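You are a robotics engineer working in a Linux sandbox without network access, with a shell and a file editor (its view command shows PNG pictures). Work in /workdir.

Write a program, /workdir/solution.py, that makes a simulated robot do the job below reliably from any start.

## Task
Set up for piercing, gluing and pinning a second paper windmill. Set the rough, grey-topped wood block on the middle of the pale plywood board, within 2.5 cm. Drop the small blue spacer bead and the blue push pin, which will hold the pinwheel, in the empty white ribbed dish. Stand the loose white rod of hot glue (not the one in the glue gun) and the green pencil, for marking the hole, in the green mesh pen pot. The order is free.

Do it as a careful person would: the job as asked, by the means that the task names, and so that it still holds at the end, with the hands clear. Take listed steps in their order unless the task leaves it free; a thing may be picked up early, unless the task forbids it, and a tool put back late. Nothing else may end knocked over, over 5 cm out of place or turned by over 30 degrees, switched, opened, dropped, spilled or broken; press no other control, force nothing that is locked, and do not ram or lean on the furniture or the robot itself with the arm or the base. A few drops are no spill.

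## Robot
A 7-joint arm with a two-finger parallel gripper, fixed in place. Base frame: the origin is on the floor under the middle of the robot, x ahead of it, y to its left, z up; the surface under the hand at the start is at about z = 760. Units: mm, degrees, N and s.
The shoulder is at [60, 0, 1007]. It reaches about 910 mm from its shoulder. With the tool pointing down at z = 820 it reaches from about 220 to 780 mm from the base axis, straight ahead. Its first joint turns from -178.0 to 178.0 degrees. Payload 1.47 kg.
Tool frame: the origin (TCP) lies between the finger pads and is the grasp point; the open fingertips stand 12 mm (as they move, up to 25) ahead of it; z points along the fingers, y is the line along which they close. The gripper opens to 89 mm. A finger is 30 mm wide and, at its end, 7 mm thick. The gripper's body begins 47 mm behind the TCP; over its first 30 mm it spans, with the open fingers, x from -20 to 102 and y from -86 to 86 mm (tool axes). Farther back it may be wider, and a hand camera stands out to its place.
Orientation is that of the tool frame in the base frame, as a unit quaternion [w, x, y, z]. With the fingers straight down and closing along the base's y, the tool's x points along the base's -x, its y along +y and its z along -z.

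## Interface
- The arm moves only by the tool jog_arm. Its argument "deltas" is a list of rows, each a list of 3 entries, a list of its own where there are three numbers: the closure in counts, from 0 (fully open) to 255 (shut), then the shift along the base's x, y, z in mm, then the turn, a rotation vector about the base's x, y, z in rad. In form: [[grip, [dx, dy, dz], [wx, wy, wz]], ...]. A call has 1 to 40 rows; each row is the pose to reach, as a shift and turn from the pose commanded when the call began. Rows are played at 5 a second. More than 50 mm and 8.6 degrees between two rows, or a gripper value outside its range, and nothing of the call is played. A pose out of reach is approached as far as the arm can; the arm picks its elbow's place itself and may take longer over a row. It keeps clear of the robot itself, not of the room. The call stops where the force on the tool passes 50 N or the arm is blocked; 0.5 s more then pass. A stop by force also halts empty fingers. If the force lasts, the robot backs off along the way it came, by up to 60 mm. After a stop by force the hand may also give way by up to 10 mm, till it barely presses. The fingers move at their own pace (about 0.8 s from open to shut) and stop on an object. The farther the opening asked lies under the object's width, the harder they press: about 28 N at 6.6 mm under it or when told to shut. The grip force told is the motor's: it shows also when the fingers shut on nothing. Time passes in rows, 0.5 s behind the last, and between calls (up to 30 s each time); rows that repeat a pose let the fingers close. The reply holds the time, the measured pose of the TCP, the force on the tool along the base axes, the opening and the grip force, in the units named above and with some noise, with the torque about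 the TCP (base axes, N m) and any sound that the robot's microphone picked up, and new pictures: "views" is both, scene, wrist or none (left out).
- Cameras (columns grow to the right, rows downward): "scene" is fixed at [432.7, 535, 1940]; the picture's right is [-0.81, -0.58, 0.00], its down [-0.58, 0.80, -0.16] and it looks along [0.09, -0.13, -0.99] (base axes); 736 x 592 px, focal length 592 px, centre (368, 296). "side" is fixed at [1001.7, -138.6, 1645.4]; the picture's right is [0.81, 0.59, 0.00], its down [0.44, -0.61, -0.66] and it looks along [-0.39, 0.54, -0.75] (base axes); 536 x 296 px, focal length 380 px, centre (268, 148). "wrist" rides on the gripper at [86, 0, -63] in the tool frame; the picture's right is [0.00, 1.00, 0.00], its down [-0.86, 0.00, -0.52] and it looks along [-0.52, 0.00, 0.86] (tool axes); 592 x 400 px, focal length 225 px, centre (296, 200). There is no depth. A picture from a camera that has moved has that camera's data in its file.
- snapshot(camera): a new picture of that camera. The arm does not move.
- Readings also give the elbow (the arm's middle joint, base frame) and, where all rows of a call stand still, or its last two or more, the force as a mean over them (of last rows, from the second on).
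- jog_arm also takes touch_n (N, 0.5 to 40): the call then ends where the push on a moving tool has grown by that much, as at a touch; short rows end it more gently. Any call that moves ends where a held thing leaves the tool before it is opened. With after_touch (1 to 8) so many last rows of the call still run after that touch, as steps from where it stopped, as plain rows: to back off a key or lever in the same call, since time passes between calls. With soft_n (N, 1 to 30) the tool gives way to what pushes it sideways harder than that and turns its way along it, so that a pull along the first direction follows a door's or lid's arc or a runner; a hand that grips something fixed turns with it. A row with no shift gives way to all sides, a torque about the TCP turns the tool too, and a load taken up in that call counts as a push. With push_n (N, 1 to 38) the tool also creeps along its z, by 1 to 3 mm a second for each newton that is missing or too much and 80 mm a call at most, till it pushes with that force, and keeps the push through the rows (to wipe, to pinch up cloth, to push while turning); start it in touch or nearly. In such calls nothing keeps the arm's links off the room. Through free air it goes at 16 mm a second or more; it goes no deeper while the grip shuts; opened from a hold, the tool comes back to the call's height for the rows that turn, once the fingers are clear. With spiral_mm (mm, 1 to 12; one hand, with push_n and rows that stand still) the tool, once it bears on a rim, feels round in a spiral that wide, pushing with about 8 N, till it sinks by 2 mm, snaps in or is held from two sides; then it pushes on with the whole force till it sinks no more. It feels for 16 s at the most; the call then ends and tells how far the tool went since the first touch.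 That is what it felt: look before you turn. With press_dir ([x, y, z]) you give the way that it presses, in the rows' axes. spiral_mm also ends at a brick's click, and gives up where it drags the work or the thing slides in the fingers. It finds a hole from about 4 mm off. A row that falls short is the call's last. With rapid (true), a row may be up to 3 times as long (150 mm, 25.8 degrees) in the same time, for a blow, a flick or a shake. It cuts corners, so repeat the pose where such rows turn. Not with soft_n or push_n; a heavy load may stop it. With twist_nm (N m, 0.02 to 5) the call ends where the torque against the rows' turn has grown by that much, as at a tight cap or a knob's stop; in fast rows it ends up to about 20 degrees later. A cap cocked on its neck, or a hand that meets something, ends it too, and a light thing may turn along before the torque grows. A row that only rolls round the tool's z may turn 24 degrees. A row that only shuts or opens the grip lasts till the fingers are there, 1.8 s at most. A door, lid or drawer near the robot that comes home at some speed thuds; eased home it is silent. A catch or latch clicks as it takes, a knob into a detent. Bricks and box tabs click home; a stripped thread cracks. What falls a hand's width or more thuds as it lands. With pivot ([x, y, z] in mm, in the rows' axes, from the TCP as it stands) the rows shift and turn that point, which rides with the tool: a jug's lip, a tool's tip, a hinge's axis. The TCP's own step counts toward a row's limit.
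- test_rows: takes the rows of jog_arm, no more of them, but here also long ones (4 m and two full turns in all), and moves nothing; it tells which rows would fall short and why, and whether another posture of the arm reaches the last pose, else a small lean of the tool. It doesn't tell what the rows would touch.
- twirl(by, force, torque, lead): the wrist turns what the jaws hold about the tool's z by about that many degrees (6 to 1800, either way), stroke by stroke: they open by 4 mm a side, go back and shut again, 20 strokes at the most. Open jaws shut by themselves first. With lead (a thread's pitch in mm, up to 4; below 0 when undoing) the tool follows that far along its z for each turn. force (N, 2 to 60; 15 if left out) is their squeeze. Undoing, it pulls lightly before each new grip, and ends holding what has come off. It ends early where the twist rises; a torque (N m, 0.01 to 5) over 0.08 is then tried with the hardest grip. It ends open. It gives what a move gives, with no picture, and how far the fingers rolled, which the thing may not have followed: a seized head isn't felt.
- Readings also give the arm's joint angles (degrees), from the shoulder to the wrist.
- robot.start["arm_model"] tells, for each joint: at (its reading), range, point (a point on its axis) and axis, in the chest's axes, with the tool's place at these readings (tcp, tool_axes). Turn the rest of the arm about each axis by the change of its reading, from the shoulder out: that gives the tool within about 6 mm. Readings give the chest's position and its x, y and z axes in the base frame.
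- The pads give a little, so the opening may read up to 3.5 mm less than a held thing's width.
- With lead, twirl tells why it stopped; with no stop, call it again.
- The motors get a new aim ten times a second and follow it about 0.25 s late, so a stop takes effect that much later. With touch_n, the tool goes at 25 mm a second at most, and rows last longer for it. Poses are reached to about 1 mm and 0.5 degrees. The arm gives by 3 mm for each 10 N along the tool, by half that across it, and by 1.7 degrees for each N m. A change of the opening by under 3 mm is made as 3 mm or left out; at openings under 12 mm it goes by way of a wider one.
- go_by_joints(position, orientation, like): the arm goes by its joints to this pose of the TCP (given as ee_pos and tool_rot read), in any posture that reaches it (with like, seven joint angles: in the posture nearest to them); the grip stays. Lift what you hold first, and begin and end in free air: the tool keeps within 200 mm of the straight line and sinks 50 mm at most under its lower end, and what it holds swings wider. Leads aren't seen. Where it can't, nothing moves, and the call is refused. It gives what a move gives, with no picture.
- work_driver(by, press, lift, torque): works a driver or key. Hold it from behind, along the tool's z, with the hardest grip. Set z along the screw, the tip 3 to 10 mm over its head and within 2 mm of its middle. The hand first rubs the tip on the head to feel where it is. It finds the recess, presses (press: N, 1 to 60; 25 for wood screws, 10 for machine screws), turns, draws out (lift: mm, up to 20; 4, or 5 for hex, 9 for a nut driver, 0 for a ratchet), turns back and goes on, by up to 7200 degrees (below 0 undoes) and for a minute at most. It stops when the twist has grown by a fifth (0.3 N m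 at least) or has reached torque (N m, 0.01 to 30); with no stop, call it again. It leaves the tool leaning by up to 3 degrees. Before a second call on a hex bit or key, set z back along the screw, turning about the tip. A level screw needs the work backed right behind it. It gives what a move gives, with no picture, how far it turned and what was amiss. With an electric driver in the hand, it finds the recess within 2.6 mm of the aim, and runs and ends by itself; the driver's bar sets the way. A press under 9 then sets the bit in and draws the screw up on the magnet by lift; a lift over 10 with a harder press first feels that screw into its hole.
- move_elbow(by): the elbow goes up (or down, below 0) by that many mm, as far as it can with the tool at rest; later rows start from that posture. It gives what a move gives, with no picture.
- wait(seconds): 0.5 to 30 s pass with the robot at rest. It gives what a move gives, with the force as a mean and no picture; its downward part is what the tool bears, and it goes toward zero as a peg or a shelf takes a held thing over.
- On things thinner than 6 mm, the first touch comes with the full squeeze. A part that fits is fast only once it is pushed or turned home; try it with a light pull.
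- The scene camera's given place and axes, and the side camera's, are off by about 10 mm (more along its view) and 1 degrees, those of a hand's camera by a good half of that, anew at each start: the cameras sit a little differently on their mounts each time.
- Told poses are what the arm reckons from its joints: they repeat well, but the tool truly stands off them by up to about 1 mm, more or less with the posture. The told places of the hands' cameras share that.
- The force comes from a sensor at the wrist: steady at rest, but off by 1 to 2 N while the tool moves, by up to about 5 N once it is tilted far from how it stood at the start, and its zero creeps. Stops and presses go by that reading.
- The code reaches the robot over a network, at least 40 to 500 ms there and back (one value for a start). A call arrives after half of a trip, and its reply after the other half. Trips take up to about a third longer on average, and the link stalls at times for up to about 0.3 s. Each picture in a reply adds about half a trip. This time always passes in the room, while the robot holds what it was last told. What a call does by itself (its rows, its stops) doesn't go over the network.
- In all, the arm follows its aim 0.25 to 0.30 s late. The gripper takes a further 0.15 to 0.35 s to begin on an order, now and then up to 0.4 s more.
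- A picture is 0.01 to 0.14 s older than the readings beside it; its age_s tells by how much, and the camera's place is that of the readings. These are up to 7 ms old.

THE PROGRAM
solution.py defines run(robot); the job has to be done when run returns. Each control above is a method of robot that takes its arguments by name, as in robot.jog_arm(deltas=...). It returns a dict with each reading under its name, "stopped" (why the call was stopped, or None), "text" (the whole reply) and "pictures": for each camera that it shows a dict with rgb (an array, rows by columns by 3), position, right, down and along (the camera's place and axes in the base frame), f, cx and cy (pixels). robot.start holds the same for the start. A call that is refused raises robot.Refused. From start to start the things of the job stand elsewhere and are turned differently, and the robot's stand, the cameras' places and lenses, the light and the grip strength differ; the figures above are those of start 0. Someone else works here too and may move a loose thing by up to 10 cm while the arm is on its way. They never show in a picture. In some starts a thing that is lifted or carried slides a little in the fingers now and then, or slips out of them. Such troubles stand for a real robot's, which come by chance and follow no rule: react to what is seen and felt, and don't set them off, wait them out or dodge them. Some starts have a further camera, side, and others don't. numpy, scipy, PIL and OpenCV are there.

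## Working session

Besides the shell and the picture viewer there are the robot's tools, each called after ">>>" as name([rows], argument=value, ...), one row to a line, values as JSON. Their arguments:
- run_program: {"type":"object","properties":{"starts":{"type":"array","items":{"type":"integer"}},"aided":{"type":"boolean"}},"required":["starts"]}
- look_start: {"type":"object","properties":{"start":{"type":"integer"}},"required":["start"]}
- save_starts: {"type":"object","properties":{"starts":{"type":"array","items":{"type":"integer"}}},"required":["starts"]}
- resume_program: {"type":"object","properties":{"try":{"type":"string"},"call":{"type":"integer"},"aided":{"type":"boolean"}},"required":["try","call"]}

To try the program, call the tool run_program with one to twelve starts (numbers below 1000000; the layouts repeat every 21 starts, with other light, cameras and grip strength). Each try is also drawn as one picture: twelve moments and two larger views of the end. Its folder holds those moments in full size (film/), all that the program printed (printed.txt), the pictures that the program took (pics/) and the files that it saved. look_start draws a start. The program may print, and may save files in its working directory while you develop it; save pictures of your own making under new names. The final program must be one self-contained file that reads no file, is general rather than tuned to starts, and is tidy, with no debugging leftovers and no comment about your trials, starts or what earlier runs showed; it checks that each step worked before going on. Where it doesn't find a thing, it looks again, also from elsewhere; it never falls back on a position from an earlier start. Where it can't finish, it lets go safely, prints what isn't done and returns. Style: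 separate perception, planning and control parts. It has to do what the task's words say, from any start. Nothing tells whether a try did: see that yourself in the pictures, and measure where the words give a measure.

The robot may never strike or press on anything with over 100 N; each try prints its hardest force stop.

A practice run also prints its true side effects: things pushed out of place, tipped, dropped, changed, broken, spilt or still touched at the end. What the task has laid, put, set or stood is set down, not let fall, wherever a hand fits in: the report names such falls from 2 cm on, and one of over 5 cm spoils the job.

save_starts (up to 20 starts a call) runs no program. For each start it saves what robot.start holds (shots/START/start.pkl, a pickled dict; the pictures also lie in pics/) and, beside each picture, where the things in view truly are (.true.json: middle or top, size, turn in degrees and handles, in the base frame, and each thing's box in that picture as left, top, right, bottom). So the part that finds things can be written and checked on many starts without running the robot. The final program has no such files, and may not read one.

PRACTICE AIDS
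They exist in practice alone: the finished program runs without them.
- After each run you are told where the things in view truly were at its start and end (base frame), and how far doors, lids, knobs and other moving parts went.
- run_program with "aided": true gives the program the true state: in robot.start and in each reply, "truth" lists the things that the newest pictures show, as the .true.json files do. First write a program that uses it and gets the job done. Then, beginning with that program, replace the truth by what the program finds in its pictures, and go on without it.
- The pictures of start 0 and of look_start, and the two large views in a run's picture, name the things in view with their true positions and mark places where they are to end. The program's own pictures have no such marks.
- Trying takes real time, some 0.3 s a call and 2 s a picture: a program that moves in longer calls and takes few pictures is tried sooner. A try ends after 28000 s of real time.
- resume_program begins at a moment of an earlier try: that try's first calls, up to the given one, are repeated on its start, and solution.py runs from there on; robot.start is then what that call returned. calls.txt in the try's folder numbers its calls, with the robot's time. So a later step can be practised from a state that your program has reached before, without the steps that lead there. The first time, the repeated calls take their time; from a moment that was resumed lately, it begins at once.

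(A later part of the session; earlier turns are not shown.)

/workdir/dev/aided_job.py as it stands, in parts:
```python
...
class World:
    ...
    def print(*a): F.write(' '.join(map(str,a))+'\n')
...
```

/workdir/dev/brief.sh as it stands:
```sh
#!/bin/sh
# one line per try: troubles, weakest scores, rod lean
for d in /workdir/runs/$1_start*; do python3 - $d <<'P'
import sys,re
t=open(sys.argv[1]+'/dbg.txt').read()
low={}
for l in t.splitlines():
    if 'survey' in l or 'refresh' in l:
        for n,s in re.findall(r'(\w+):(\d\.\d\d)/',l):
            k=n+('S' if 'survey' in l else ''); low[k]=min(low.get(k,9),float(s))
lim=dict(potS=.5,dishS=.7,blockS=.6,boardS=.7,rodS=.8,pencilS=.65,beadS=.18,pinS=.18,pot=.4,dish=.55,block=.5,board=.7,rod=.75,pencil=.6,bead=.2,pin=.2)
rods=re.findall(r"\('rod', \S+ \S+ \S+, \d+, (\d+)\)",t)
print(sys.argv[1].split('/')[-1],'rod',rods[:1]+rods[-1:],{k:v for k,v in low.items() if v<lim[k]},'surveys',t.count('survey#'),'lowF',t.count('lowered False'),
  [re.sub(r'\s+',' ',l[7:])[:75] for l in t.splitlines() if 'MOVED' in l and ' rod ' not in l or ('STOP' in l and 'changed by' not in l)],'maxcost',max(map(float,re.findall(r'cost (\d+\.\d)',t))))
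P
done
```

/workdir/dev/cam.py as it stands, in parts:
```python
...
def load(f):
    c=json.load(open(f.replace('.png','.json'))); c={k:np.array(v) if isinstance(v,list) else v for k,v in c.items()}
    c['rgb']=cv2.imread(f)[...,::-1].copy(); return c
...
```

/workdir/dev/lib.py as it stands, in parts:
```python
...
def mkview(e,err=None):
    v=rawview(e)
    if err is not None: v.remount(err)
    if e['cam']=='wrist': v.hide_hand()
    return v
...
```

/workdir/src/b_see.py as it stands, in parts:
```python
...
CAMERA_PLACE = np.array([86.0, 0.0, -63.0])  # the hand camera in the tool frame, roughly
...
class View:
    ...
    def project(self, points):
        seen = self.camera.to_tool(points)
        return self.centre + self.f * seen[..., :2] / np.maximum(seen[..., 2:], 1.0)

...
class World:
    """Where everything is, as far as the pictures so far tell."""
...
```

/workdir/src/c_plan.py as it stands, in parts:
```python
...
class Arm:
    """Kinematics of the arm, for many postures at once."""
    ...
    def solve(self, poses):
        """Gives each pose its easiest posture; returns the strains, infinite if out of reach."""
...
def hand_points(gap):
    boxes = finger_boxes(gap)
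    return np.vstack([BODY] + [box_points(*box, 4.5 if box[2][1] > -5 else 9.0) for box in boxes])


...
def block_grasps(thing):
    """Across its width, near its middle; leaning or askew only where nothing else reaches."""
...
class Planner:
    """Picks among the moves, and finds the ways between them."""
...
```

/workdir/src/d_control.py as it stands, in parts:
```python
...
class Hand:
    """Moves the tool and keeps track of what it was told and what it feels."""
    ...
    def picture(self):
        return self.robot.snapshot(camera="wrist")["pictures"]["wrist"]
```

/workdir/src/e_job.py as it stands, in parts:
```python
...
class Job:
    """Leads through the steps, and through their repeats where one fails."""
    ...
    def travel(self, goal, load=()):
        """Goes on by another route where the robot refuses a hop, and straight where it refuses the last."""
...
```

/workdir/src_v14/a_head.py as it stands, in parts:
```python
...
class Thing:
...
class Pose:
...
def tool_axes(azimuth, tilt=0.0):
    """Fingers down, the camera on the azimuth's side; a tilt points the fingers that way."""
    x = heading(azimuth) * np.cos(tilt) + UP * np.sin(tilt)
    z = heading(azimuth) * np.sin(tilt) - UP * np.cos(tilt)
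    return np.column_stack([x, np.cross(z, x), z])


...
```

>>> run_program(starts=[50,60,61,62,63,64,65,66,67,68,70,71], aided=true)

```text
start 50: the program ran to its end; ended at 265 s after 167 calls; force stops 0; side effects: none; picture: runs/019_start50/film.png
truly, at the start (base frame, mm): rough wood block middle [413.0, 531.0, 782.0], turned -90.0 degrees; plywood base board middle [538.0, 179.0, 764.0], turned 159.0 degrees; spacer bead middle [428.0, 198.0, 763.0], turned -44.0 degrees; paint dish middle [508.0, -112.0, 783.0], turned -134.0 degrees; push pin middle [489.0, -20.0, 764.0], turned -90.0 degrees; hot glue refill middle [620.0, 80.0, 763.0], turned -90.0 degrees; pen pot middle [576.0, -355.0, 809.0], turned 162.0 degrees; wooden windmill stand middle [1120.0, -120.0, 782.0], turned -90.0 degrees; pencil middle [760.0, 5.0, 764.0], turned 172.0 degrees
truly, at the end (base frame, mm): rough wood block middle [538.0, 177.0, 791.0], turned 160.0 degrees; plywood base board middle [538.0, 179.0, 764.0], turned 159.0 degrees; paint dish middle [508.0, -112.0, 783.0], turned -134.0 degrees; hot glue refill middle [566.0, -364.0, 811.0], turned -57.0 degrees; pen pot middle [576.0, -355.0, 809.0], turned 162.0 degrees; wooden windmill stand middle [1120.0, -120.0, 782.0], turned -90.0 degrees; pencil middle [581.0, -371.0, 836.0], turned -83.0 degrees; bradawl middle [722.0, -347.0, 769.0], turned 88.0 degrees; hot glue gun middle [765.0, -504.0, 810.0], turned 142.0 degrees; glue gun trigger middle [770.0, -508.0, 799.0], slid to -0.0 (shut 0.0, open 12.0); bamboo stick middle [780.0, -218.0, 762.0], turned -3.0 degrees; bamboo stick middle [770.0, -185.0, 762.0], turned 3.0 degrees
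truly, parts that move: chequered pinwheel hub turns from 0 (shut) to 360 (open) degrees: 0 at the start, 0 to 0 on the way, 0 at the end; glue gun trigger slides from 0 (shut) to 12 (open) mm: -0 at the start, -0 to -0 on the way, -0 at the end; glue gun switch slides from 0 (shut) to 8 (open) mm: 0 at the start, 0 to 0 on the way, 0 at the end
Done: block on the board, bead and pin in the dish, rod and pencil in the pot.

start 60: the program ran to its end; ended at 386 s after 216 calls; force stops 0; side effects: none; picture: runs/019_start60/film.png
truly, at the start (base frame, mm): rough wood block middle [150.0, 735.0, 782.0], turned -45.0 degrees; plywood base board middle [258.0, 503.0, 764.0], turned 64.0 degrees; spacer bead middle [422.0, 218.0, 763.0], turned -60.0 degrees; paint dish middle [516.0, 194.0, 783.0], turned -60.0 degrees; push pin middle [395.0, 367.0, 764.0], turned -45.0 degrees; hot glue refill middle [417.0, 530.0, 763.0], turned -45.0 degrees; pen pot middle [704.0, 136.0, 809.0], turned 177.0 degrees; wooden windmill stand middle [912.0, 742.0, 782.0], turned -45.0 degrees; pencil middle [520.0, 540.0, 764.0], turned -162.0 degrees
truly, at the end (base frame, mm): rough wood block middle [256.0, 507.0, 791.0], turned -116.0 degrees; plywood base board middle [259.0, 505.0, 764.0], turned 64.0 degrees; spacer bead middle [524.0, 198.0, 771.0], turned -60.0 degrees; paint dish middle [516.0, 194.0, 783.0], turned -60.0 degrees; push pin middle [509.0, 196.0, 773.0], turned -21.0 degrees; hot glue refill middle [700.0, 149.0, 811.0], turned -178.0 degrees; pen pot middle [703.0, 136.0, 809.0], turned 177.0 degrees; wooden windmill stand middle [912.0, 742.0, 782.0], turned -45.0 degrees; pencil middle [720.0, 142.0, 836.0], turned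 40.0 degrees; bradawl middle [791.0, 301.0, 769.0], turned 133.0 degrees; hot glue gun middle [933.0, 220.0, 810.0], turned -173.0 degrees; bamboo stick middle [741.0, 433.0, 762.0], turned 42.0 degrees; bamboo stick middle [711.0, 449.0, 762.0], turned 48.0 degrees
truly, parts that move: chequered pinwheel hub turns from 0 (shut) to 360 (open) degrees: 0 at the start, 0 to 0 on the way, 0 at the end; glue gun trigger slides from 0 (shut) to 12 (open) mm: -0 at the start, -0 to -0 on the way, -0 at the end; glue gun switch slides from 0 (shut) to 8 (open) mm: 0 at the start, 0 to 0 on the way, 0 at the end
block: something is in the way of the block
Done: block on the board, bead and pin in the dish, rod and pencil in the pot.

start 61: the program ran to its end; ended at 284 s after 187 calls; force stops 0; side effects: none; picture: runs/019_start61/film.png
truly, at the start (base frame, mm): rough wood block middle [254.0, 491.0, 782.0], turned -45.0 degrees; plywood base board middle [578.0, 408.0, 764.0], turned 138.0 degrees; paint dish middle [498.0, 263.0, 783.0], turned 168.0 degrees; push pin middle [466.0, 367.0, 764.0], turned -45.0 degrees; hot glue refill middle [488.0, 531.0, 763.0], turned -45.0 degrees; pen pot middle [790.0, 58.0, 809.0], turned -145.0 degrees; wooden windmill stand middle [983.0, 743.0, 782.0], turned -45.0 degrees; pencil middle [720.0, 298.0, 764.0], turned -144.0 degrees
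truly, at the end (base frame, mm): rough wood block middle [577.0, 411.0, 791.0], turned -42.0 degrees; plywood base board middle [578.0, 408.0, 764.0], turned 138.0 degrees; paint dish middle [498.0, 263.0, 783.0], turned 168.0 degrees; hot glue refill middle [798.0, 46.0, 811.0], turned 22.0 degrees; pen pot middle [790.0, 58.0, 809.0], turned -145.0 degrees; wooden windmill stand middle [983.0, 743.0, 782.0], turned -45.0 degrees; pencil middle [803.0, 67.0, 836.0], turned 30.0 degrees; hot glue gun middle [1004.0, 220.0, 810.0], turned -173.0 degrees; bradawl middle [862.0, 301.0, 769.0], turned 133.0 degrees; glue gun trigger middle [1010.0, 221.0, 799.0], slid to -0.0 (shut 0.0, open 12.0); bamboo stick middle [812.0, 433.0, 762.0], turned 42.0 degrees
truly, parts that move: glue gun trigger slides from 0 (shut) to 12 (open) mm: -0 at the start, -0 to -0 on the way, -0 at the end
pencil: the pencil is not where it was
Done: block on the board, bead and pin in the dish, rod and pencil in the pot.

start 62: the program ran to its end; ended at 241 s after 164 calls; force stops 0; side effects: none; picture: runs/019_start62/film.png
truly, at the start (base frame, mm): rough wood block middle [182.0, 406.0, 782.0], turned -45.0 degrees; plywood base board middle [296.0, 479.0, 764.0], turned 46.0 degrees; paint dish middle [463.0, 247.0, 783.0], turned 137.0 degrees; hot glue refill middle [417.0, 460.0, 763.0], turned -45.0 degrees; pen pot middle [698.0, 152.0, 809.0], turned 113.0 degrees; wooden windmill stand middle [912.0, 672.0, 782.0], turned -45.0 degrees; pencil middle [556.0, 296.0, 764.0], turned 142.0 degrees
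truly, at the end (base frame, mm): rough wood block middle [296.0, 477.0, 791.0], turned -135.0 degrees; plywood base board middle [296.0, 479.0, 764.0], turned 46.0 degrees; spacer bead middle [471.0, 251.0, 771.0], turned 83.0 degrees; paint dish middle [463.0, 247.0, 783.0], turned 137.0 degrees; push pin middle [453.0, 238.0, 772.0], turned 10.0 degrees; hot glue refill middle [697.0, 164.0, 811.0], turned 180.0 degrees; pen pot middle [698.0, 152.0, 809.0], turned 113.0 degrees; wooden windmill stand middle [912.0, 672.0, 782.0], turned -45.0 degrees; pencil middle [714.0, 157.0, 836.0], turned 41.0 degrees; bradawl middle [791.0, 230.0, 769.0], turned 133.0 degrees; glue gun switch middle [958.0, 153.0, 862.0], slid to 0.0 (shut 0.0, open 8.0); bamboo stick middle [741.0, 362.0, 762.0], turned 42.0 degrees; bamboo stick middle [710.0, 379.0, 762.0], turned 48.0 degrees; hot glue gun middle [933.0, 150.0, 810.0], turned -173.0 degrees; glue gun trigger middle [940.0, 150.0, 799.0], slid to -0.0 (shut 0.0, open 12.0)
truly, parts that move: glue gun trigger slides from 0 (shut) to 12 (open) mm: -0 at the start, -0 to -0 on the way, -0 at the end; chequered pinwheel hub turns from 0 (shut) to 360 (open) degrees: 0 at the start, 0 to 0 on the way, 0 at the end; glue gun switch slides from 0 (shut) to 8 (open) mm: 0 at the start, 0 to 0 on the way, 0 at the end
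Done: block on the board, bead and pin in the dish, rod and pencil in the pot.

start 63: the program ran to its end; ended at 235 s after 155 calls; force stops 0; side effects: none; picture: runs/019_start63/film.png
truly, at the start (base frame, mm): rough wood block middle [252.0, 466.0, 782.0], turned -45.0 degrees; plywood base board middle [417.0, 625.0, 764.0], turned -87.0 degrees; spacer bead middle [343.0, 492.0, 763.0], turned -55.0 degrees; paint dish middle [565.0, 472.0, 783.0], turned -87.0 degrees; push pin middle [430.0, 331.0, 764.0], turned -45.0 degrees; hot glue refill middle [452.0, 495.0, 763.0], turned -45.0 degrees; pen pot middle [612.0, 130.0, 809.0], turned -156.0 degrees; wooden windmill stand middle [947.0, 707.0, 782.0], turned -45.0 degrees; pencil middle [670.0, 200.0, 764.0], turned 141.0 degrees
truly, at the end (base frame, mm): rough wood block middle [418.0, 629.0, 791.0], turned -87.0 degrees; plywood base board middle [417.0, 625.0, 764.0], turned -87.0 degrees; paint dish middle [565.0, 472.0, 783.0], turned -87.0 degrees; push pin middle [578.0, 482.0, 773.0], turned -52.0 degrees; hot glue refill middle [611.0, 119.0, 810.0], turned -13.0 degrees; pen pot middle [612.0, 130.0, 809.0], turned -156.0 degrees; wooden windmill stand middle [947.0, 707.0, 782.0], turned -45.0 degrees; pencil middle [606.0, 146.0, 836.0], turned 131.0 degrees; bradawl middle [827.0, 266.0, 769.0], turned 133.0 degrees; bamboo stick middle [746.0, 414.0, 762.0], turned 48.0 degrees; bamboo stick middle [776.0, 398.0, 762.0], turned 42.0 degrees; glue gun switch middle [993.0, 188.0, 862.0], slid to 0.0 (shut 0.0, open 8.0); hot glue gun middle [968.0, 185.0, 810.0], turned -173.0 degrees; glue gun trigger middle [975.0, 186.0, 799.0], slid to -0.0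 (shut 0.0, open 12.0)
truly, parts that move: chequered pinwheel hub turns from 0 (shut) to 360 (open) degrees: 0 at the start, 0 to 0 on the way, 0 at the end; glue gun switch slides from 0 (shut) to 8 (open) mm: 0 at the start, 0 to 0 on the way, 0 at the end; glue gun trigger slides from 0 (shut) to 12 (open) mm: -0 at the start, -0 to -0 on the way, -0 at the end
Done: block on the board, bead and pin in the dish, rod and pencil in the pot.

start 64: the program ran to its end; ended at 286 s after 185 calls; force stops 0; side effects: none; picture: runs/019_start64/film.png
truly, at the start (base frame, mm): rough wood block middle [178.0, 664.0, 782.0], turned -45.0 degrees; plywood base board middle [404.0, 609.0, 764.0], turned -27.0 degrees; spacer bead middle [374.0, 489.0, 763.0], turned -57.0 degrees; paint dish middle [585.0, 429.0, 783.0], turned 178.0 degrees; push pin middle [430.0, 331.0, 764.0], turned -45.0 degrees; hot glue refill middle [452.0, 495.0, 763.0], turned -45.0 degrees; pen pot middle [735.0, 99.0, 809.0], turned -69.0 degrees; wooden windmill stand middle [947.0, 707.0, 782.0], turned -45.0 degrees; pencil middle [644.0, 195.0, 764.0], turned 57.0 degrees
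truly, at the end (base frame, mm): rough wood block middle [405.0, 607.0, 791.0], turned -27.0 degrees; plywood base board middle [404.0, 609.0, 764.0], turned -27.0 degrees; spacer bead middle [589.0, 436.0, 771.0], turned -47.0 degrees; paint dish middle [585.0, 429.0, 783.0], turned 178.0 degrees; push pin middle [583.0, 427.0, 774.0], turned -33.0 degrees; hot glue refill middle [737.0, 111.0, 811.0], turned 162.0 degrees; pen pot middle [735.0, 99.0, 809.0], turned -69.0 degrees; wooden windmill stand middle [947.0, 707.0, 782.0], turned -45.0 degrees; pencil middle [740.0, 81.0, 836.0], turned 142.0 degrees; bradawl middle [827.0, 266.0, 769.0], turned 133.0 degrees; hot glue gun middle [968.0, 185.0, 810.0], turned -173.0 degrees; bamboo stick middle [776.0, 398.0, 762.0], turned 42.0 degrees; bamboo stick middle [746.0, 414.0, 762.0], turned 48.0 degrees
truly, parts that move: chequered pinwheel hub turns from 0 (shut) to 360 (open) degrees: 0 at the start, 0 to 0 on the way, 0 at the end; glue gun switch slides from 0 (shut) to 8 (open) mm: 0 at the start, 0 to 0 on the way, 0 at the end; glue gun trigger slides from 0 (shut) to 12 (open) mm: -0 at the start, -0 to -0 on the way, -0 at the end
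pencil: the pencil is not where it was
Done: block on the board, bead and pin in the dish, rod and pencil in the pot.

start 65: the program ran to its end; ended at 331 s after 188 calls; force stops 0; side effects: block tipped; picture: runs/019_start65/film.png
truly, at the start (base frame, mm): rough wood block middle [140.0, 675.0, 782.0], turned -45.0 degrees; plywood base board middle [499.0, 648.0, 764.0], turned -166.0 degrees; paint dish middle [585.0, 301.0, 783.0], turned 41.0 degrees; hot glue refill middle [523.0, 495.0, 763.0], turned -45.0 degrees; pen pot middle [759.0, 64.0, 809.0], turned 12.0 degrees; wooden windmill stand middle [1026.0, 719.0, 782.0], turned 41.0 degrees; pencil middle [596.0, 478.0, 764.0], turned 61.0 degrees
truly, at the end (base frame, mm): rough wood block middle [498.0, 647.0, 793.0], turned -136.0 degrees; plywood base board middle [499.0, 648.0, 764.0], turned -166.0 degrees; paint dish middle [585.0, 301.0, 783.0], turned 41.0 degrees; push pin middle [596.0, 302.0, 773.0], turned -47.0 degrees; hot glue refill middle [764.0, 76.0, 811.0], turned 163.0 degrees; pen pot middle [759.0, 64.0, 809.0], turned 12.0 degrees; wooden windmill stand middle [1026.0, 719.0, 782.0], turned 41.0 degrees; pencil middle [774.0, 59.0, 835.0], turned 164.0 degrees; bradawl middle [897.0, 266.0, 769.0], turned 133.0 degrees; hot glue gun middle [1039.0, 185.0, 810.0], turned -173.0 degrees; glue gun trigger middle [1046.0, 186.0, 799.0], slid to -0.0 (shut 0.0, open 12.0); bamboo stick middle [847.0, 398.0, 762.0], turned 42.0 degrees; bamboo stick middle [817.0, 414.0, 762.0], turned 48.0 degrees
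truly, parts that move: chequered pinwheel hub turns from 0 (shut) to 360 (open) degrees: 0 at the start, 0 to 0 on the way, 0 at the end; glue gun trigger slides from 0 (shut) to 12 (open) mm: -0 at the start, -0 to -0 on the way, -0 at the end; glue gun switch slides from 0 (shut) to 8 (open) mm: 0 at the start, 0 to 0 on the way, 0 at the end
block: it slipped out of the fingers
Done: block on the board, bead and pin in the dish, rod and pencil in the pot.

start 66: the program ran to its end; ended at 286 s after 185 calls; force stops 0; side effects: none; picture: runs/019_start66/film.png
truly, at the start (base frame, mm): rough wood block middle [213.0, 765.0, 782.0], turned -45.0 degrees; plywood base board middle [338.0, 606.0, 764.0], turned -125.0 degrees; spacer bead middle [540.0, 429.0, 763.0], turned 27.0 degrees; paint dish middle [498.0, 296.0, 783.0], turned -33.0 degrees; push pin middle [395.0, 367.0, 764.0], turned -45.0 degrees; hot glue refill middle [417.0, 530.0, 763.0], turned -45.0 degrees; pen pot middle [595.0, 171.0, 809.0], turned -6.0 degrees; wooden windmill stand middle [912.0, 743.0, 782.0], turned -45.0 degrees; pencil middle [302.0, 396.0, 764.0], turned 14.0 degrees
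truly, at the end (base frame, mm): rough wood block middle [335.0, 608.0, 791.0], turned -125.0 degrees; plywood base board middle [338.0, 606.0, 764.0], turned -125.0 degrees; spacer bead middle [503.0, 301.0, 771.0], turned 15.0 degrees; paint dish middle [498.0, 296.0, 783.0], turned -33.0 degrees; push pin middle [500.0, 288.0, 772.0], turned -52.0 degrees; hot glue refill middle [583.0, 178.0, 811.0], turned -137.0 degrees; pen pot middle [595.0, 171.0, 809.0], turned -6.0 degrees; wooden windmill stand middle [912.0, 743.0, 782.0], turned -45.0 degrees; pencil middle [581.0, 164.0, 835.0], turned 21.0 degrees; bradawl middle [791.0, 301.0, 769.0], turned 133.0 degrees; bamboo stick middle [710.0, 449.0, 762.0], turned 48.0 degrees; bamboo stick middle [741.0, 433.0, 762.0], turned 42.0 degrees; hot glue gun middle [933.0, 220.0, 810.0], turned -173.0 degrees
truly, parts that move: chequered pinwheel hub turns from 0 (shut) to 360 (open) degrees: 0 at the start, 0 to 0 on the way, 0 at the end
pencil: the pencil has moved
Done: block on the board, bead and pin in the dish, rod and pencil in the pot.

start 67: the program ran to its end; ended at 319 s after 197 calls; force stops 0; side effects: none; picture: runs/019_start67/film.png
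truly, at the start (base frame, mm): rough wood block middle [10.0, 674.0, 782.0], turned -45.0 degrees; plywood base board middle [233.0, 624.0, 764.0], turned -135.0 degrees; paint dish middle [627.0, 233.0, 783.0], turned 111.0 degrees; push pin middle [395.0, 296.0, 764.0], turned -45.0 degrees; hot glue refill middle [417.0, 460.0, 763.0], turned -45.0 degrees; pen pot middle [723.0, 98.0, 809.0], turned 156.0 degrees; wooden windmill stand middle [912.0, 672.0, 782.0], turned -45.0 degrees; pencil middle [503.0, 388.0, 764.0], turned 107.0 degrees
truly, at the end (base frame, mm): rough wood block middle [235.0, 622.0, 791.0], turned -135.0 degrees; plywood base board middle [233.0, 624.0, 764.0], turned -135.0 degrees; spacer bead middle [634.0, 234.0, 771.0], turned -46.0 degrees; paint dish middle [627.0, 233.0, 783.0], turned 111.0 degrees; push pin middle [623.0, 233.0, 773.0], turned -45.0 degrees; hot glue refill middle [725.0, 109.0, 811.0], turned 164.0 degrees; pen pot middle [722.0, 98.0, 809.0], turned 156.0 degrees; wooden windmill stand middle [912.0, 672.0, 782.0], turned -45.0 degrees; pencil middle [737.0, 90.0, 836.0], turned -14.0 degrees; bradawl middle [791.0, 230.0, 769.0], turned 133.0 degrees; hot glue gun middle [933.0, 150.0, 810.0], turned -173.0 degrees; glue gun trigger middle [940.0, 150.0, 799.0], slid to -0.0 (shut 0.0, open 12.0); bamboo stick middle [741.0, 362.0, 762.0], turned 42.0 degrees; bamboo stick middle [710.0, 379.0, 762.0], turned 48.0 degrees
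truly, parts that move: glue gun trigger slides from 0 (shut) to 12 (open) mm: -0 at the start, -0 to -0 on the way, -0 at the end; chequered pinwheel hub turns from 0 (shut) to 360 (open) degrees: 0 at the start, 0 to 0 on the way, 0 at the end; glue gun switch slides from 0 (shut) to 8 (open) mm: 0 at the start, 0 to 0 on the way, 0 at the end
block: it slipped out of the fingers
Done: block on the board, bead and pin in the dish, rod and pencil in the pot.

start 68: the program ran to its end; ended at 272 s after 159 calls; force stops 0; side effects: none; picture: runs/019_start68/film.png
truly, at the start (base frame, mm): rough wood block middle [157.0, 552.0, 782.0], turned -45.0 degrees; plywood base board middle [273.0, 438.0, 764.0], turned -58.0 degrees; spacer bead middle [376.0, 525.0, 763.0], turned 100.0 degrees; paint dish middle [495.0, 211.0, 783.0], turned 124.0 degrees; push pin middle [466.0, 296.0, 764.0], turned -45.0 degrees; hot glue refill middle [488.0, 460.0, 763.0], turned -45.0 degrees; pen pot middle [716.0, 141.0, 809.0], turned 61.0 degrees; wooden windmill stand middle [983.0, 672.0, 782.0], turned -45.0 degrees; pencil middle [723.0, 480.0, 764.0], turned -157.0 degrees
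truly, at the end (base frame, mm): rough wood block middle [275.0, 433.0, 791.0], turned -58.0 degrees; plywood base board middle [274.0, 438.0, 764.0], turned -58.0 degrees; spacer bead middle [498.0, 218.0, 771.0], turned 91.0 degrees; paint dish middle [495.0, 211.0, 783.0], turned 124.0 degrees; push pin middle [494.0, 212.0, 774.0], turned -36.0 degrees; hot glue refill middle [722.0, 131.0, 810.0], turned 22.0 degrees; pen pot middle [716.0, 141.0, 809.0], turned 61.0 degrees; wooden windmill stand middle [983.0, 672.0, 782.0], turned -45.0 degrees; pencil middle [712.0, 158.0, 836.0], turned 77.0 degrees; bradawl middle [862.0, 230.0, 769.0], turned 133.0 degrees; bamboo stick middle [812.0, 362.0, 762.0], turned 42.0 degrees; bamboo stick middle [781.0, 379.0, 762.0], turned 48.0 degrees; hot glue gun middle [1004.0, 150.0, 810.0], turned -173.0 degrees; glue gun trigger middle [1010.0, 151.0, 799.0], slid to -0.0 (shut 0.0, open 12.0)
truly, parts that move: chequered pinwheel hub turns from 0 (shut) to 360 (open) degrees: 0 at the start, 0 to 0 on the way, 0 at the end; glue gun trigger slides from 0 (shut) to 12 (open) mm: -0 at the start, -0 to -0 on the way, -0 at the end; glue gun switch slides from 0 (shut) to 8 (open) mm: 0 at the start, 0 to 0 on the way, 0 at the end
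Done: block on the board, bead and pin in the dish, rod and pencil in the pot.

start 70: the program ran to its end; ended at 355 s after 188 calls; force stops 0; side effects: none; picture: runs/019_start70/film.png
truly, at the start (base frame, mm): rough wood block middle [30.0, 703.0, 782.0], turned -45.0 degrees; plywood base board middle [323.0, 654.0, 764.0], turned -4.0 degrees; spacer bead middle [368.0, 513.0, 763.0], turned -46.0 degrees; paint dish middle [687.0, 151.0, 783.0], turned -83.0 degrees; push pin middle [466.0, 367.0, 764.0], turned -45.0 degrees; hot glue refill middle [488.0, 530.0, 763.0], turned -45.0 degrees; pen pot middle [637.0, 368.0, 809.0], turned -87.0 degrees; wooden windmill stand middle [967.0, 734.0, 782.0], turned 136.0 degrees; pencil middle [404.0, 308.0, 764.0], turned 134.0 degrees
truly, at the end (base frame, mm): rough wood block middle [325.0, 654.0, 791.0], turned -4.0 degrees; plywood base board middle [323.0, 654.0, 764.0], turned -4.0 degrees; spacer bead middle [694.0, 163.0, 771.0], turned -111.0 degrees; paint dish middle [687.0, 151.0, 783.0], turned -83.0 degrees; push pin middle [685.0, 150.0, 773.0], turned -66.0 degrees; hot glue refill middle [647.0, 360.0, 811.0], turned 43.0 degrees; pen pot middle [637.0, 368.0, 809.0], turned -86.0 degrees; wooden windmill stand middle [967.0, 734.0, 782.0], turned 136.0 degrees; pencil middle [653.0, 372.0, 835.0], turned 176.0 degrees; bamboo stick middle [781.0, 449.0, 762.0], turned 48.0 degrees; bamboo stick middle [812.0, 433.0, 762.0], turned 42.0 degrees; bradawl middle [862.0, 301.0, 769.0], turned 133.0 degrees
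truly, parts that move: chequered pinwheel hub turns from 0 (shut) to 360 (open) degrees: 0 at the start, 0 to 0 on the way, 0 at the end; glue gun trigger slides from 0 (shut) to 12 (open) mm: -0 at the start, -0 to -0 on the way, -0 at the end
pencil: the pencil is not where it was
Done: block on the board, bead and pin in the dish, rod and pencil in the pot.

start 71: the program ran to its end; ended at 350 s after 184 calls; force stops 0; side effects: none; picture: runs/019_start71/film.png
truly, at the start (base frame, mm): rough wood block middle [413.0, 531.0, 782.0], turned -90.0 degrees; plywood base board middle [538.0, 179.0, 764.0], turned 159.0 degrees; spacer bead middle [428.0, 198.0, 763.0], turned -44.0 degrees; paint dish middle [508.0, -112.0, 783.0], turned -134.0 degrees; push pin middle [489.0, -20.0, 764.0], turned -90.0 degrees; hot glue refill middle [620.0, 80.0, 763.0], turned -90.0 degrees; pen pot middle [576.0, -355.0, 809.0], turned 162.0 degrees; wooden windmill stand middle [1120.0, -120.0, 782.0], turned -90.0 degrees; pencil middle [760.0, 5.0, 764.0], turned 172.0 degrees
truly, at the end (base frame, mm): rough wood block middle [536.0, 179.0, 791.0], turned 159.0 degrees; plywood base board middle [538.0, 179.0, 764.0], turned 160.0 degrees; paint dish middle [508.0, -112.0, 783.0], turned -134.0 degrees; hot glue refill middle [566.0, -364.0, 811.0], turned -55.0 degrees; pen pot middle [576.0, -355.0, 809.0], turned 162.0 degrees; wooden windmill stand middle [1120.0, -120.0, 782.0], turned -90.0 degrees; pencil middle [581.0, -371.0, 836.0], turned -81.0 degrees; bradawl middle [722.0, -347.0, 769.0], turned 88.0 degrees; hot glue gun middle [765.0, -504.0, 810.0], turned 142.0 degrees; glue gun trigger middle [770.0, -508.0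, 799.0], slid to -0.0 (shut 0.0, open 12.0); bamboo stick middle [780.0, -218.0, 762.0], turned -3.0 degrees; bamboo stick middle [770.0, -185.0, 762.0], turned 3.0 degrees
truly, parts that move: chequered pinwheel hub turns from 0 (shut) to 360 (open) degrees: 0 at the start, 0 to 0 on the way, 0 at the end; glue gun trigger slides from 0 (shut) to 12 (open) mm: -0 at the start, -0 to -0 on the way, -0 at the end; glue gun switch slides from 0 (shut) to 8 (open) mm: 0 at the start, 0 to 0 on the way, 0 at the end
block: the block is not where it was
Done: block on the board, bead and pin in the dish, rod and pencil in the pot.
```

```bash
cd /workdir && dev/brief.sh 019; for s in 65 60; do echo == $s; sed -n '/GRASP block/,/GRASP rod/p' runs/019_start$s/dbg.txt | cut -c1-200; done
```

```text
019_start50 rod ['24', '24'] {} surveys 1 lowF 0 [] maxcost 5.1
019_start60 rod ['23', '23'] {} surveys 2 lowF 3 [' MOVED block [255.0, 507.0, 802.0] [59.0, 642.0, 782.0] tilt 0'] maxcost 4.6
019_start61 rod ['23', '23'] {'pencilS': 0.53} surveys 2 lowF 0 [' MOVED pencil [720.0, 298.0, 764.0] [797.0, 309.0, 764.0] tilt 0'] maxcost 4.5
019_start62 rod ['25', '25'] {} surveys 1 lowF 0 [] maxcost 6.0
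019_start63 rod ['26', '26'] {} surveys 1 lowF 0 [] maxcost 4.5
019_start64 rod ['25', '25'] {} surveys 2 lowF 0 [' MOVED pencil [644.0, 195.0, 764.0] [697.0, 133.0, 764.0] tilt 90'] maxcost 9.7
019_start65 rod ['25', '25'] {'blockS': 0.56, 'block': 0.43} surveys 2 lowF 0 [' STOP the held thing left the tool; the commanded pose is now the measured ', ' MOVED block [140.0, 675.0, 782.0] [199.0, 648.0, 784.0] tilt 90'] maxcost 4.3
019_start66 rod ['23', '23'] {'pencil': 0.34} surveys 2 lowF 0 [' MOVED pencil [302.0, 396.0, 764.0] [365.0, 410.0, 764.0] tilt 0'] maxcost 5.7
019_start67 rod ['25', '25'] {} surveys 2 lowF 0 [' STOP stopped in row 6: the held thing left the tool; the commanded pose is'] maxcost 4.8
019_start68 rod ['26', '26'] {} surveys 1 lowF 0 [] maxcost 4.5
019_start70 rod ['23', '23'] {} surveys 2 lowF 0 [' MOVED pencil [404.0, 308.0, 764.0] [448.0, 275.0, 764.0] tilt 0'] maxcost 4.4
019_start71 rod ['23', '23'] {} surveys 2 lowF 0 [' MOVED block [413.0, 531.0, 782.0] [434.0, 442.0, 782.0] tilt 0'] maxcost 5.5
== 65
 103.1 GRASP block [142.3, 667.0, 802.1] az 135 tilt 20 gap 76.0 cost 3.0 0.9s
 111.4   refresh#13 block:0.92/1.0/0
 111.4   hover block [141.7, 673.5, 802.1] az 135 tilt 20 gap 76.0 cost 3.0
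 117.3   refresh#14 block:0.85/1.0/1
 125.6   picked gap 48.1 z 802.1
 127.8   STOP the held thing left the tool; the commanded pose is now the measured o [259.4, 664.3, 879.3]
 129.0 PRINT block: it slipped out of the fingers
 139.6   MOVED block [140.0, 675.0, 782.0] [199.0, 648.0, 784.0] tilt 90
 146.0 survey#18 4 pot:0.71/1.0/2 dish:0.98/1.0/1 block:0.56/1.0/6 board:1.00/1.0/3 rod:1.00/1.0/1 pencil:0.94/1.0/4 8s
 146.0 GRASP block [196.0, 640.9, 802.1] az 101 tilt 20 gap 76.0 cost 2.8 0.9s
 163.2   refresh#19 block:0.43/1.0/3
 163.2 GRASP block [202.7, 644.8, 802.1] az 103 tilt 20 gap 76.0 cost 2.9 0.7s
 166.2   refresh#20 block:0.44/1.0/3
 166.2   hover block [202.5, 645.3, 802.1] az 103 tilt 20 gap 76.0 cost 2.9
 171.3   refresh#21 block:0.43/1.0/3
 180.0   picked gap 44.8 z 802.1
 184.9   inhand block [1.4, -1.1, -1.4] tilt 90 gap 44.8
 184.9   hover board [496.1, 644.5, 811.1] az 44 tilt 20 gap 68.0 cost 0.6
 191.4   STOP stopped in row 19: the force on the tool changed by as much as was ask [496.3, 644.6, 811.8]
 192.7   lowered True [0.2, 0.2, 0.8] [-0.3, 0.0, -1.7] gap 44.8
 200.6   refresh#23 block:0.51/1.0/2
 200.6   refresh#23 board:1.00/0.5/1
 200.6 inspect#23 board ['bead', 'block', 'pin']   [-1.0, -1.0, 29.0]
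 200.6 GRASP rod [494.5, 466.2, 789.1] az 45 tilt 30 gap 26.0 cost 4.3 2.3s
== 60
 113.7 GRASP block [149.8, 733.6, 802.1] az 134 tilt 20 gap 76.0 cost 2.5 0.6s
 123.7   refresh#13 block:0.91/1.0/2
 123.7   hover block [150.0, 734.3, 802.1] az 134 tilt 20 gap 76.0 cost 2.5
 129.0   refresh#14 block:0.83/1.0/1
 137.7   picked gap 48.0 z 802.1
 142.7   inhand block [-9.8, 0.1, 21.4] tilt 0 gap 48.0
 142.7   hover board [255.4, 506.0, 811.1] az 63 tilt 20 gap 68.0 cost 0.2
 145.0   STOP stopped in row 4: the force on the tool changed by as much as was aske [255.7, 506.2, 835.2]
 146.3   lowered False [0.3, 0.1, 24.0] [0.7, 0.7, -0.8] gap 48.0
 151.1   inhand block [-10.1, 0.2, 21.6] tilt 0 gap 48.0
 151.1   hover board [256.5, 505.8, 811.1] az 93 tilt 20 gap 68.0 cost 0.8
 153.2   STOP stopped in row 4: the force on the tool changed by as much as was aske [256.2, 506.0, 835.3]
 154.5   lowered False [-0.1, 0.4, 24.4] [0.4, 0.6, -2.4] gap 48.0
 162.3   inhand block [-10.4, 0.2, 22.1] tilt 0 gap 48.0
 162.3   hover board [254.6, 506.7, 811.1] az 33 tilt 20 gap 68.0 cost 0.9
 164.6   STOP stopped in row 4: the force on the tool changed by as much as was aske [254.4, 505.9, 835.3]
 165.9   lowered False [-0.1, -0.5, 24.4] [0.5, 0.5, -2.3] gap 48.0
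 167.3 PRINT block: something is in the way of the block
 176.3   STOP stopped in row 5: the force on the tool changed by as much as was aske [58.4, 642.3, 828.7]
 188.5   MOVED block [255.0, 507.0, 802.0] [59.0, 642.0, 782.0] tilt 0
 195.4 survey#21 4 pot:0.59/1.0/3 dish:0.91/1.0/6 block:0.94/1.0/3 board:1.00/1.0/5 rod:0.98/1.0/5 pencil:0.70/1.0/9 7s
 195.4 GRASP block [55.8, 642.4, 802.5] az 133 tilt 0 gap 76.0 cost 0.3 0.3s
 212.9   refresh#22 block:0.92/1.0/4
 212.9   hover block [55.5, 643.6, 802.5] az 133 tilt 0 gap 76.0 cost 0.3
 219.0   refresh#23 block:0.77/1.0/3
 227.5   picked gap 48.0 z 802.5
 231.9   inhand block [-3.5, 0.1, 3.6] tilt 0 gap 48.0
 231.9   hover board [256.7, 509.8, 811.5] az 63 tilt 0 gap 68.0 cost 0.1
 238.1   STOP stopped in row 16: the force on the tool changed by as much as was ask [256.5, 509.9, 815.0]
 239.5   lowered True [-0.1, 0.2, 3.7] [0.3, 0.3, -2.5] gap 48.0
 248.0   refresh#25 block:0.87/1.0/3
 248.0   refresh#25 board:1.00/0.7/3
 248.0 inspect#25 board ['bead', 'block', 'pin']   [-3.0, 2.0, 27.0]
 248.0 GRASP rod [388.3, 507.3, 789.1] az 45 tilt 30 gap 26.0 cost 4.6 3.4s
```

```bash
cd /workdir && cat dev/showlog.py; python3 dev/showlog.py 019_start65 block 4 0.65
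```

```text
import pickle,sys,re,cv2,numpy as np
sys.path.insert(0,'dev'); from mont import mont
L=pickle.load(open(sys.argv[1]+'/log.pkl','rb')); ims=[]
for k,e in enumerate(L):
    if re.search(sys.argv[2],f"#{k} {e['tag']} {e['cam']}"):
        i=e['pic']['rgb'][...,::-1].copy(); cv2.putText(i,f"{k} {e['tag']}",(3,18),0,0.7,(0,255,255),2); ims.append(i)
cv2.imwrite('view/a.png',mont(ims,int(sys.argv[3]),float(sys.argv[4])))Traceback (most recent call last):
  File "/workdir/dev/showlog.py", line 3, in <module>
    L=pickle.load(open(sys.argv[1]+'/log.pkl','rb')); ims=[]
                  ~~~~^^^^^^^^^^^^^^^^^^^^^^^^^^^^^
FileNotFoundError: [Errno 2] No such file or directory: '019_start65/log.pkl'
```

```bash
cd /workdir && python3 dev/showlog.py runs/019_start65 '#(13|14|15|16|19|20|21|22|23) ' 3 0.85
```

```text
(no output)
```

View /workdir/view/a.png

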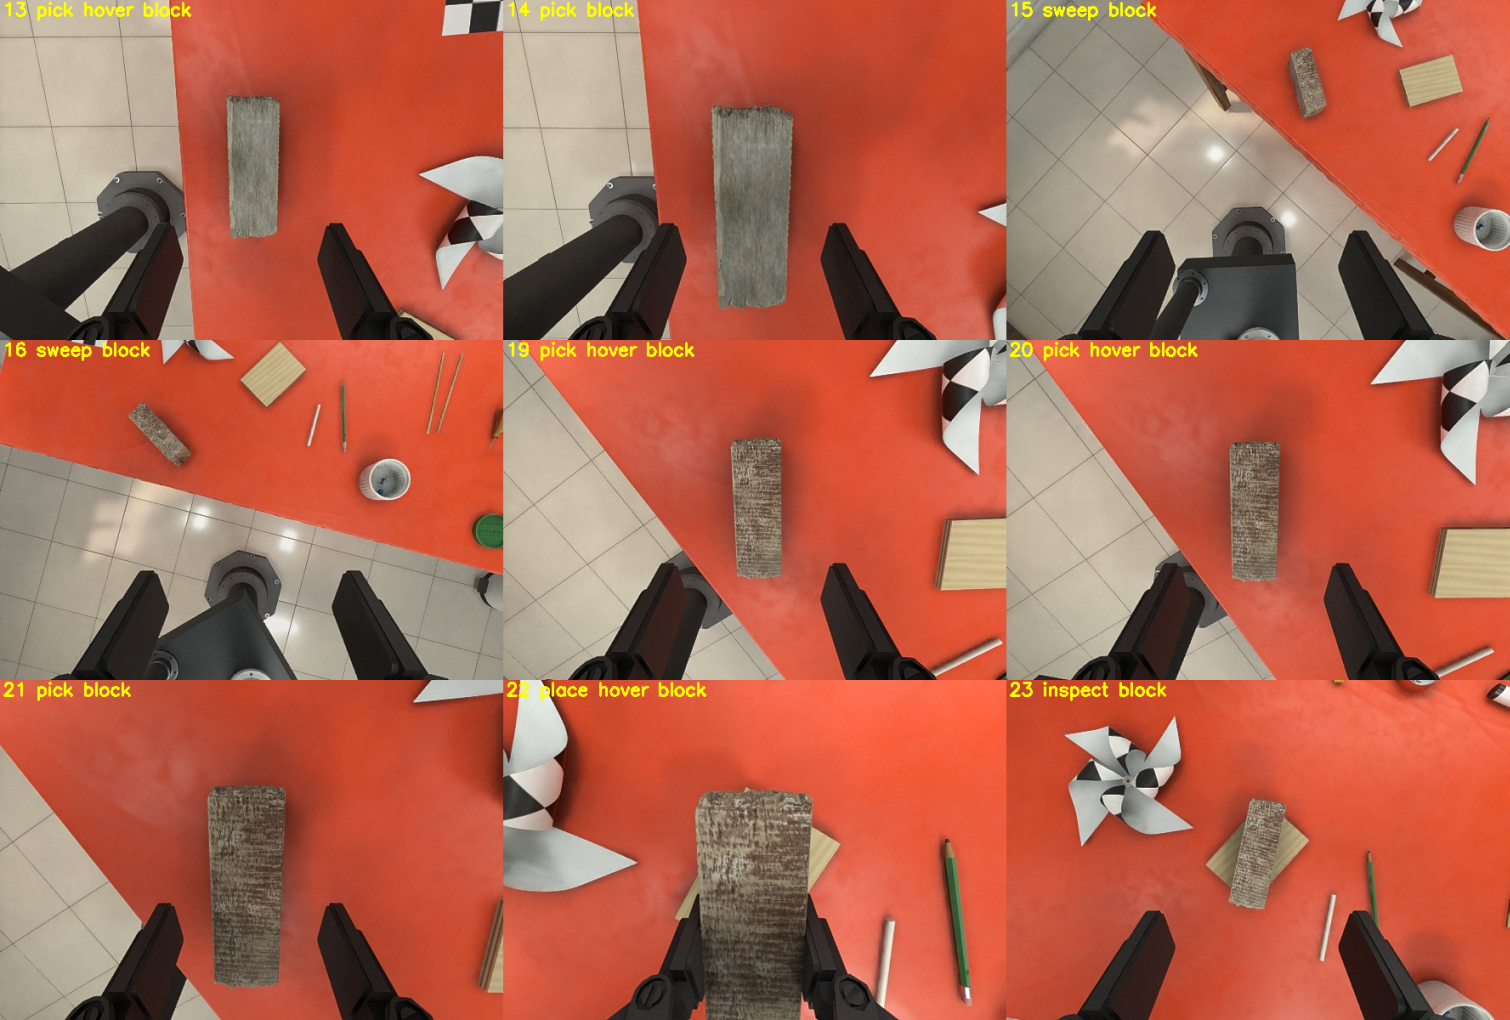

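```bash
cd /workdir && grep -n "" runs/019_start65/calls.txt | sed -n '84,104p' | tr '\n' ';'; python3 - <<'P'
import sys; sys.path.insert(0,'dev')
from lib import *
L=pickle.load(open('runs/019_start65/log.pkl','rb'))
for k in (14,15,19): print([t for t in L[k]['truth'] if 'block' in t['name']])
P
```

```text
84:84 139.9 s snapshot;85:85 141.8 s go_by_joints;86:86 142.1 s snapshot;87:87 144.0 s go_by_joints;88:88 144.2 s snapshot;89:89 146.0 s go_by_joints;90:90 146.3 s snapshot;91:91 156.4 s jog_arm;92:92 157.9 s go_by_joints;93:93 159.4 s go_by_joints;94:94 161.7 s go_by_joints;95:95 163.2 s go_by_joints;96:96 163.5 s snapshot;97:97 166.2 s go_by_joints;98:98 166.5 s snapshot;99:99 167.7 s jog_arm;100:100 171.3 s jog_arm;101:101 171.6 s snapshot;102:102 172.8 s jog_arm;103:103 175.3 s jog_arm;104:104 177.8 s jog_arm;[{'name': 'rough wood block', 'centre': [140.0, 675.0, 782.0], 'size': [136.0, 48.0, 45.0], 'yaw': -45.0, 'tilt': 0, 'foot_top_z': [760.0, 805.0]}]
[{'name': 'rough wood block', 'centre': [199.0, 648.0, 784.0], 'size': [136.0, 48.0, 45.0], 'yaw': -77.0, 'tilt': 90, 'foot_top_z': [760.0, 808.0]}]
[{'name': 'rough wood block', 'centre': [199.0, 648.0, 784.0], 'size': [136.0, 48.0, 45.0], 'yaw': -77.0, 'tilt': 90, 'foot_top_z': [760.0, 808.0]}]
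```

```bash
cd /workdir && cat > dev/probe_tail.py <<'P'

def run(robot):
    import pickle
    job = Job.__new__(Job)
    st = pickle.load(open('/workdir/shots/2/start.pkl','rb')) if 'arm_model' not in robot.start else robot.start
    job.hand, job.arm = Hand(robot), Arm(st)
    class Flat:
        def distance(s,p): return np.full(len(p),999.)
    job.world = World(job.arm.shoulder, Flat()); job.planner = Planner(job.arm, job.world)
    b = Thing('block', np.array([199.,648.]), np.radians(-77)); job.world.things['block']=b
    pics=[]
    for side in (1,-1):
        az = b.yaw + side*np.pi/2
        for tilt in (75,65,55):
            R = tool_axes(az, np.radians(tilt))
            look = R @ np.array([-0.52,0,0.86])
            pose = Pose(b.middle - look*260 - R@CAMERA_PLACE, R)
            if job.arm.solve([pose])[0] < np.inf:
                print(side, tilt, pose.p, np.degrees(pose.q))
                job.travel(pose); pics.append(job.hand.picture()['rgb']); break
    cv2.imwrite('sides.png', np.hstack(pics)[...,::-1])
P
cat src/a_head.py src/b_see.py src/c_plan.py src/d_control.py src/e_job.py dev/probe_tail.py > solution.py
```

```text
(no output)
```

>>> resume_program(try="019_start65", call=90)

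```text
start 65: the program ran to its end; ended at 154 s after 5 calls; force stops 0; side effects: block tipped; picture: runs/020_start65/film.png
truly, at the start (base frame, mm): rough wood block middle [140.0, 675.0, 782.0], turned -45.0 degrees; plywood base board middle [499.0, 648.0, 764.0], turned -166.0 degrees; paint dish middle [585.0, 301.0, 783.0], turned 41.0 degrees; hot glue refill middle [523.0, 495.0, 763.0], turned -45.0 degrees; pen pot middle [759.0, 64.0, 809.0], turned 12.0 degrees; wooden windmill stand middle [1026.0, 719.0, 782.0], turned 41.0 degrees; pencil middle [596.0, 478.0, 764.0], turned 61.0 degrees
truly, at the end (base frame, mm): rough wood block middle [199.0, 648.0, 784.0], turned -77.0 degrees; plywood base board middle [499.0, 648.0, 764.0], turned -166.0 degrees; paint dish middle [585.0, 301.0, 783.0], turned 41.0 degrees; hot glue refill middle [523.0, 495.0, 763.0], turned -45.0 degrees; pen pot middle [759.0, 64.0, 809.0], turned 12.0 degrees; wooden windmill stand middle [1026.0, 719.0, 782.0], turned 41.0 degrees; pencil middle [596.0, 478.0, 764.0], turned 61.0 degrees; chequered paper vanes middle [399.0, 845.0, 769.0], its own corners [[287.0, 804.0, 765.0], [440.0, 733.0, 764.0], [405.0, 847.0, 765.0], [358.0, 958.0, 764.0]], 79% lying open; chequered pinwheel hub middle [399.0, 845.0, 763.0], turned to 0.0 degrees (shut 0.0, open 360.0); chequered paper square middle [176.0, 1032.0, 760.0], its own corners [[57.0, 1024.0, 761.0], [185.0, 913.0, 760.0], [296.0, 1041.0, 760.0], [168.0, 1152.0, 760.0]], 100% lying open
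truly, parts that move: chequered pinwheel hub turns from 0 (shut) to 360 (open) degrees: 0 at the start, 0 to 0 on the way, 0 at the end
1 75 [ 60.25575295 615.96836665 871.5898893 ] [112.07269263  47.3402886   -0.19004186  86.33077052 -72.94582457
  85.89325602 134.21838419]
```

View /workdir/runs/020_start65/sides.png

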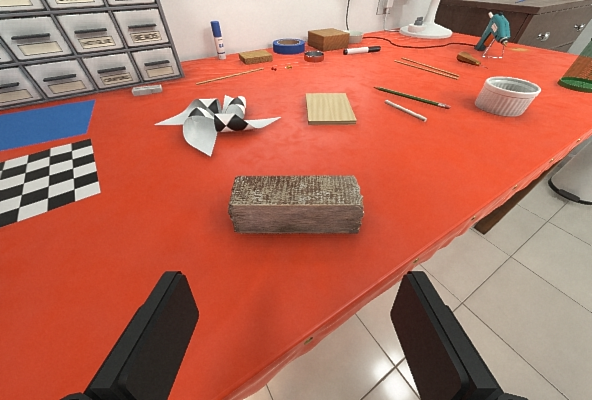

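```bash
cd /workdir && python3 - <<'P'
import sys; sys.path.insert(0,'dev')
from lib import *
from PIL import Image
ims=[]
for run,ks in (('019_start65',(0,1,15,16,17,23)),('019_start60',(0,1,2,18,19,25))):
    L=pickle.load(open(f'runs/{run}/log.pkl','rb')); row=[]
    for k in ks:
        e=L[k]; T=[t for t in e['truth'] if 'rough' in t['name']]
        im=np.zeros((250,250,3),np.uint8)
        if T:
            v=mkview(e,e['mount']); px=v.project(np.array(T[0]['centre'])); 
            im=cv2.resize(cv2.getRectSubPix(e['pic']['rgb'],(125,125),tuple(map(float,px))),(250,250),interpolation=cv2.INTER_CUBIC)
        row.append(im)
    ims.append(np.hstack(row))
Image.fromarray(np.vstack(ims)).save('view/a.png')
P
```

```text
(no output)
```

View /workdir/view/a.png

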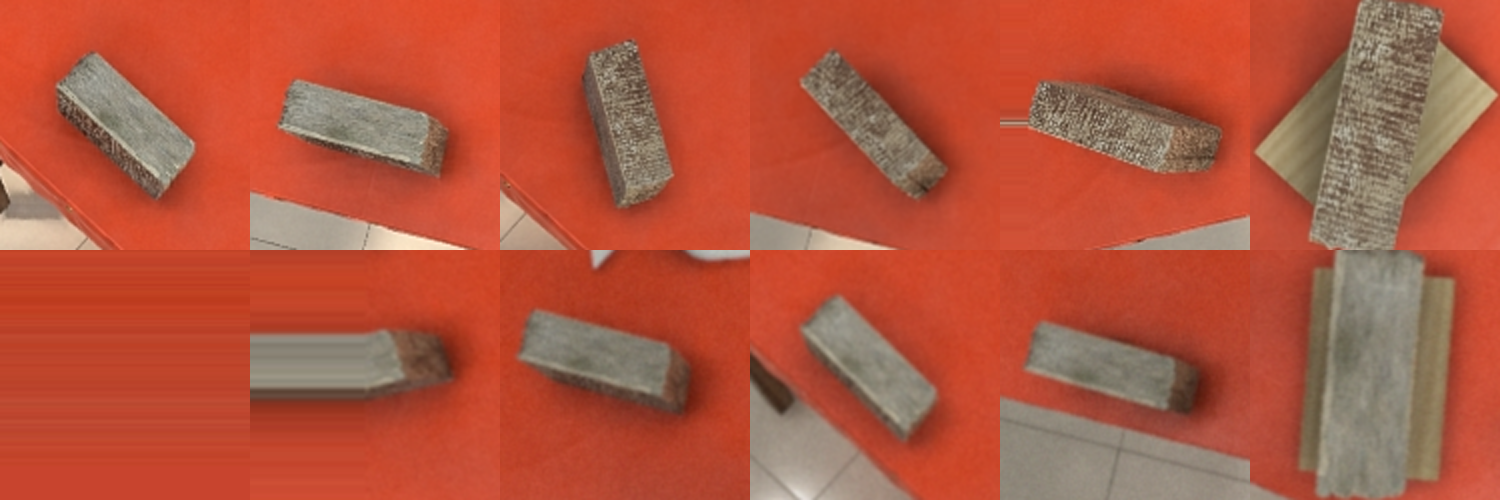

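```bash
cd /workdir && grep -h -A8 "GRASP block" runs/01[1-9]*/dbg.txt | grep "picked gap 4" | awk '{print $4}' | sort | uniq -c; python3 - <<'P'
import sys; sys.path.insert(0,'dev')
from lib import *
b=Thing('block',np.array([400.,400.]),0.)
for m in block_grasps(b):
    if m.gap==76 and m.cost in (0,2.0):
        for roll in (56,62,68,74):
            R=Rotation.from_rotvec([np.radians(roll),0,0]).as_matrix()@m.pose.R
            z=-(m.load@R.T)[:,2].min()
            print(round(np.degrees(m.tilt)),roll,round(z),[round((hand_points(g)@R.T)[:,2].min()+z,1) for g in (45.,52.,58.,66.)])
P
```

```text
      1 44.8
      9 47.9
     32 48.0
     31 48.1
0 56 44 [np.float64(5.3), np.float64(2.9), np.float64(1.1), np.float64(-1.3)]
0 62 41 [np.float64(1.9), np.float64(-0.7), np.float64(-2.8), np.float64(-5.6)]
0 68 38 [np.float64(-7.2), np.float64(-10.0), np.float64(-12.4), np.float64(-15.5)]
0 74 35 [np.float64(-16.6), np.float64(-19.7), np.float64(-22.3), np.float64(-25.6)]
20 56 43 [np.float64(2.9), np.float64(0.5), np.float64(-1.4), np.float64(-3.8)]
20 62 41 [np.float64(-0.6), np.float64(-3.2), np.float64(-5.4), np.float64(-8.1)]
20 68 38 [np.float64(-9.5), np.float64(-12.4), np.float64(-14.8), np.float64(-17.9)]
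20 74 35 [np.float64(-18.3), np.float64(-21.4), np.float64(-24.0), np.float64(-27.4)]
0 56 44 [np.float64(5.3), np.float64(2.9), np.float64(1.1), np.float64(-1.3)]
0 62 41 [np.float64(1.9), np.float64(-0.7), np.float64(-2.8), np.float64(-5.6)]
0 68 38 [np.float64(-7.2), np.float64(-10.0), np.float64(-12.4), np.float64(-15.5)]
0 74 35 [np.float64(-16.6), np.float64(-19.7), np.float64(-22.3), np.float64(-25.6)]
20 56 43 [np.float64(2.9), np.float64(0.5), np.float64(-1.4), np.float64(-3.8)]
20 62 41 [np.float64(-0.6), np.float64(-3.2), np.float64(-5.4), np.float64(-8.1)]
20 68 38 [np.float64(-9.5), np.float64(-12.4), np.float64(-14.8), np.float64(-17.9)]
20 74 35 [np.float64(-18.3), np.float64(-21.4), np.float64(-24.0), np.float64(-27.4)]
```

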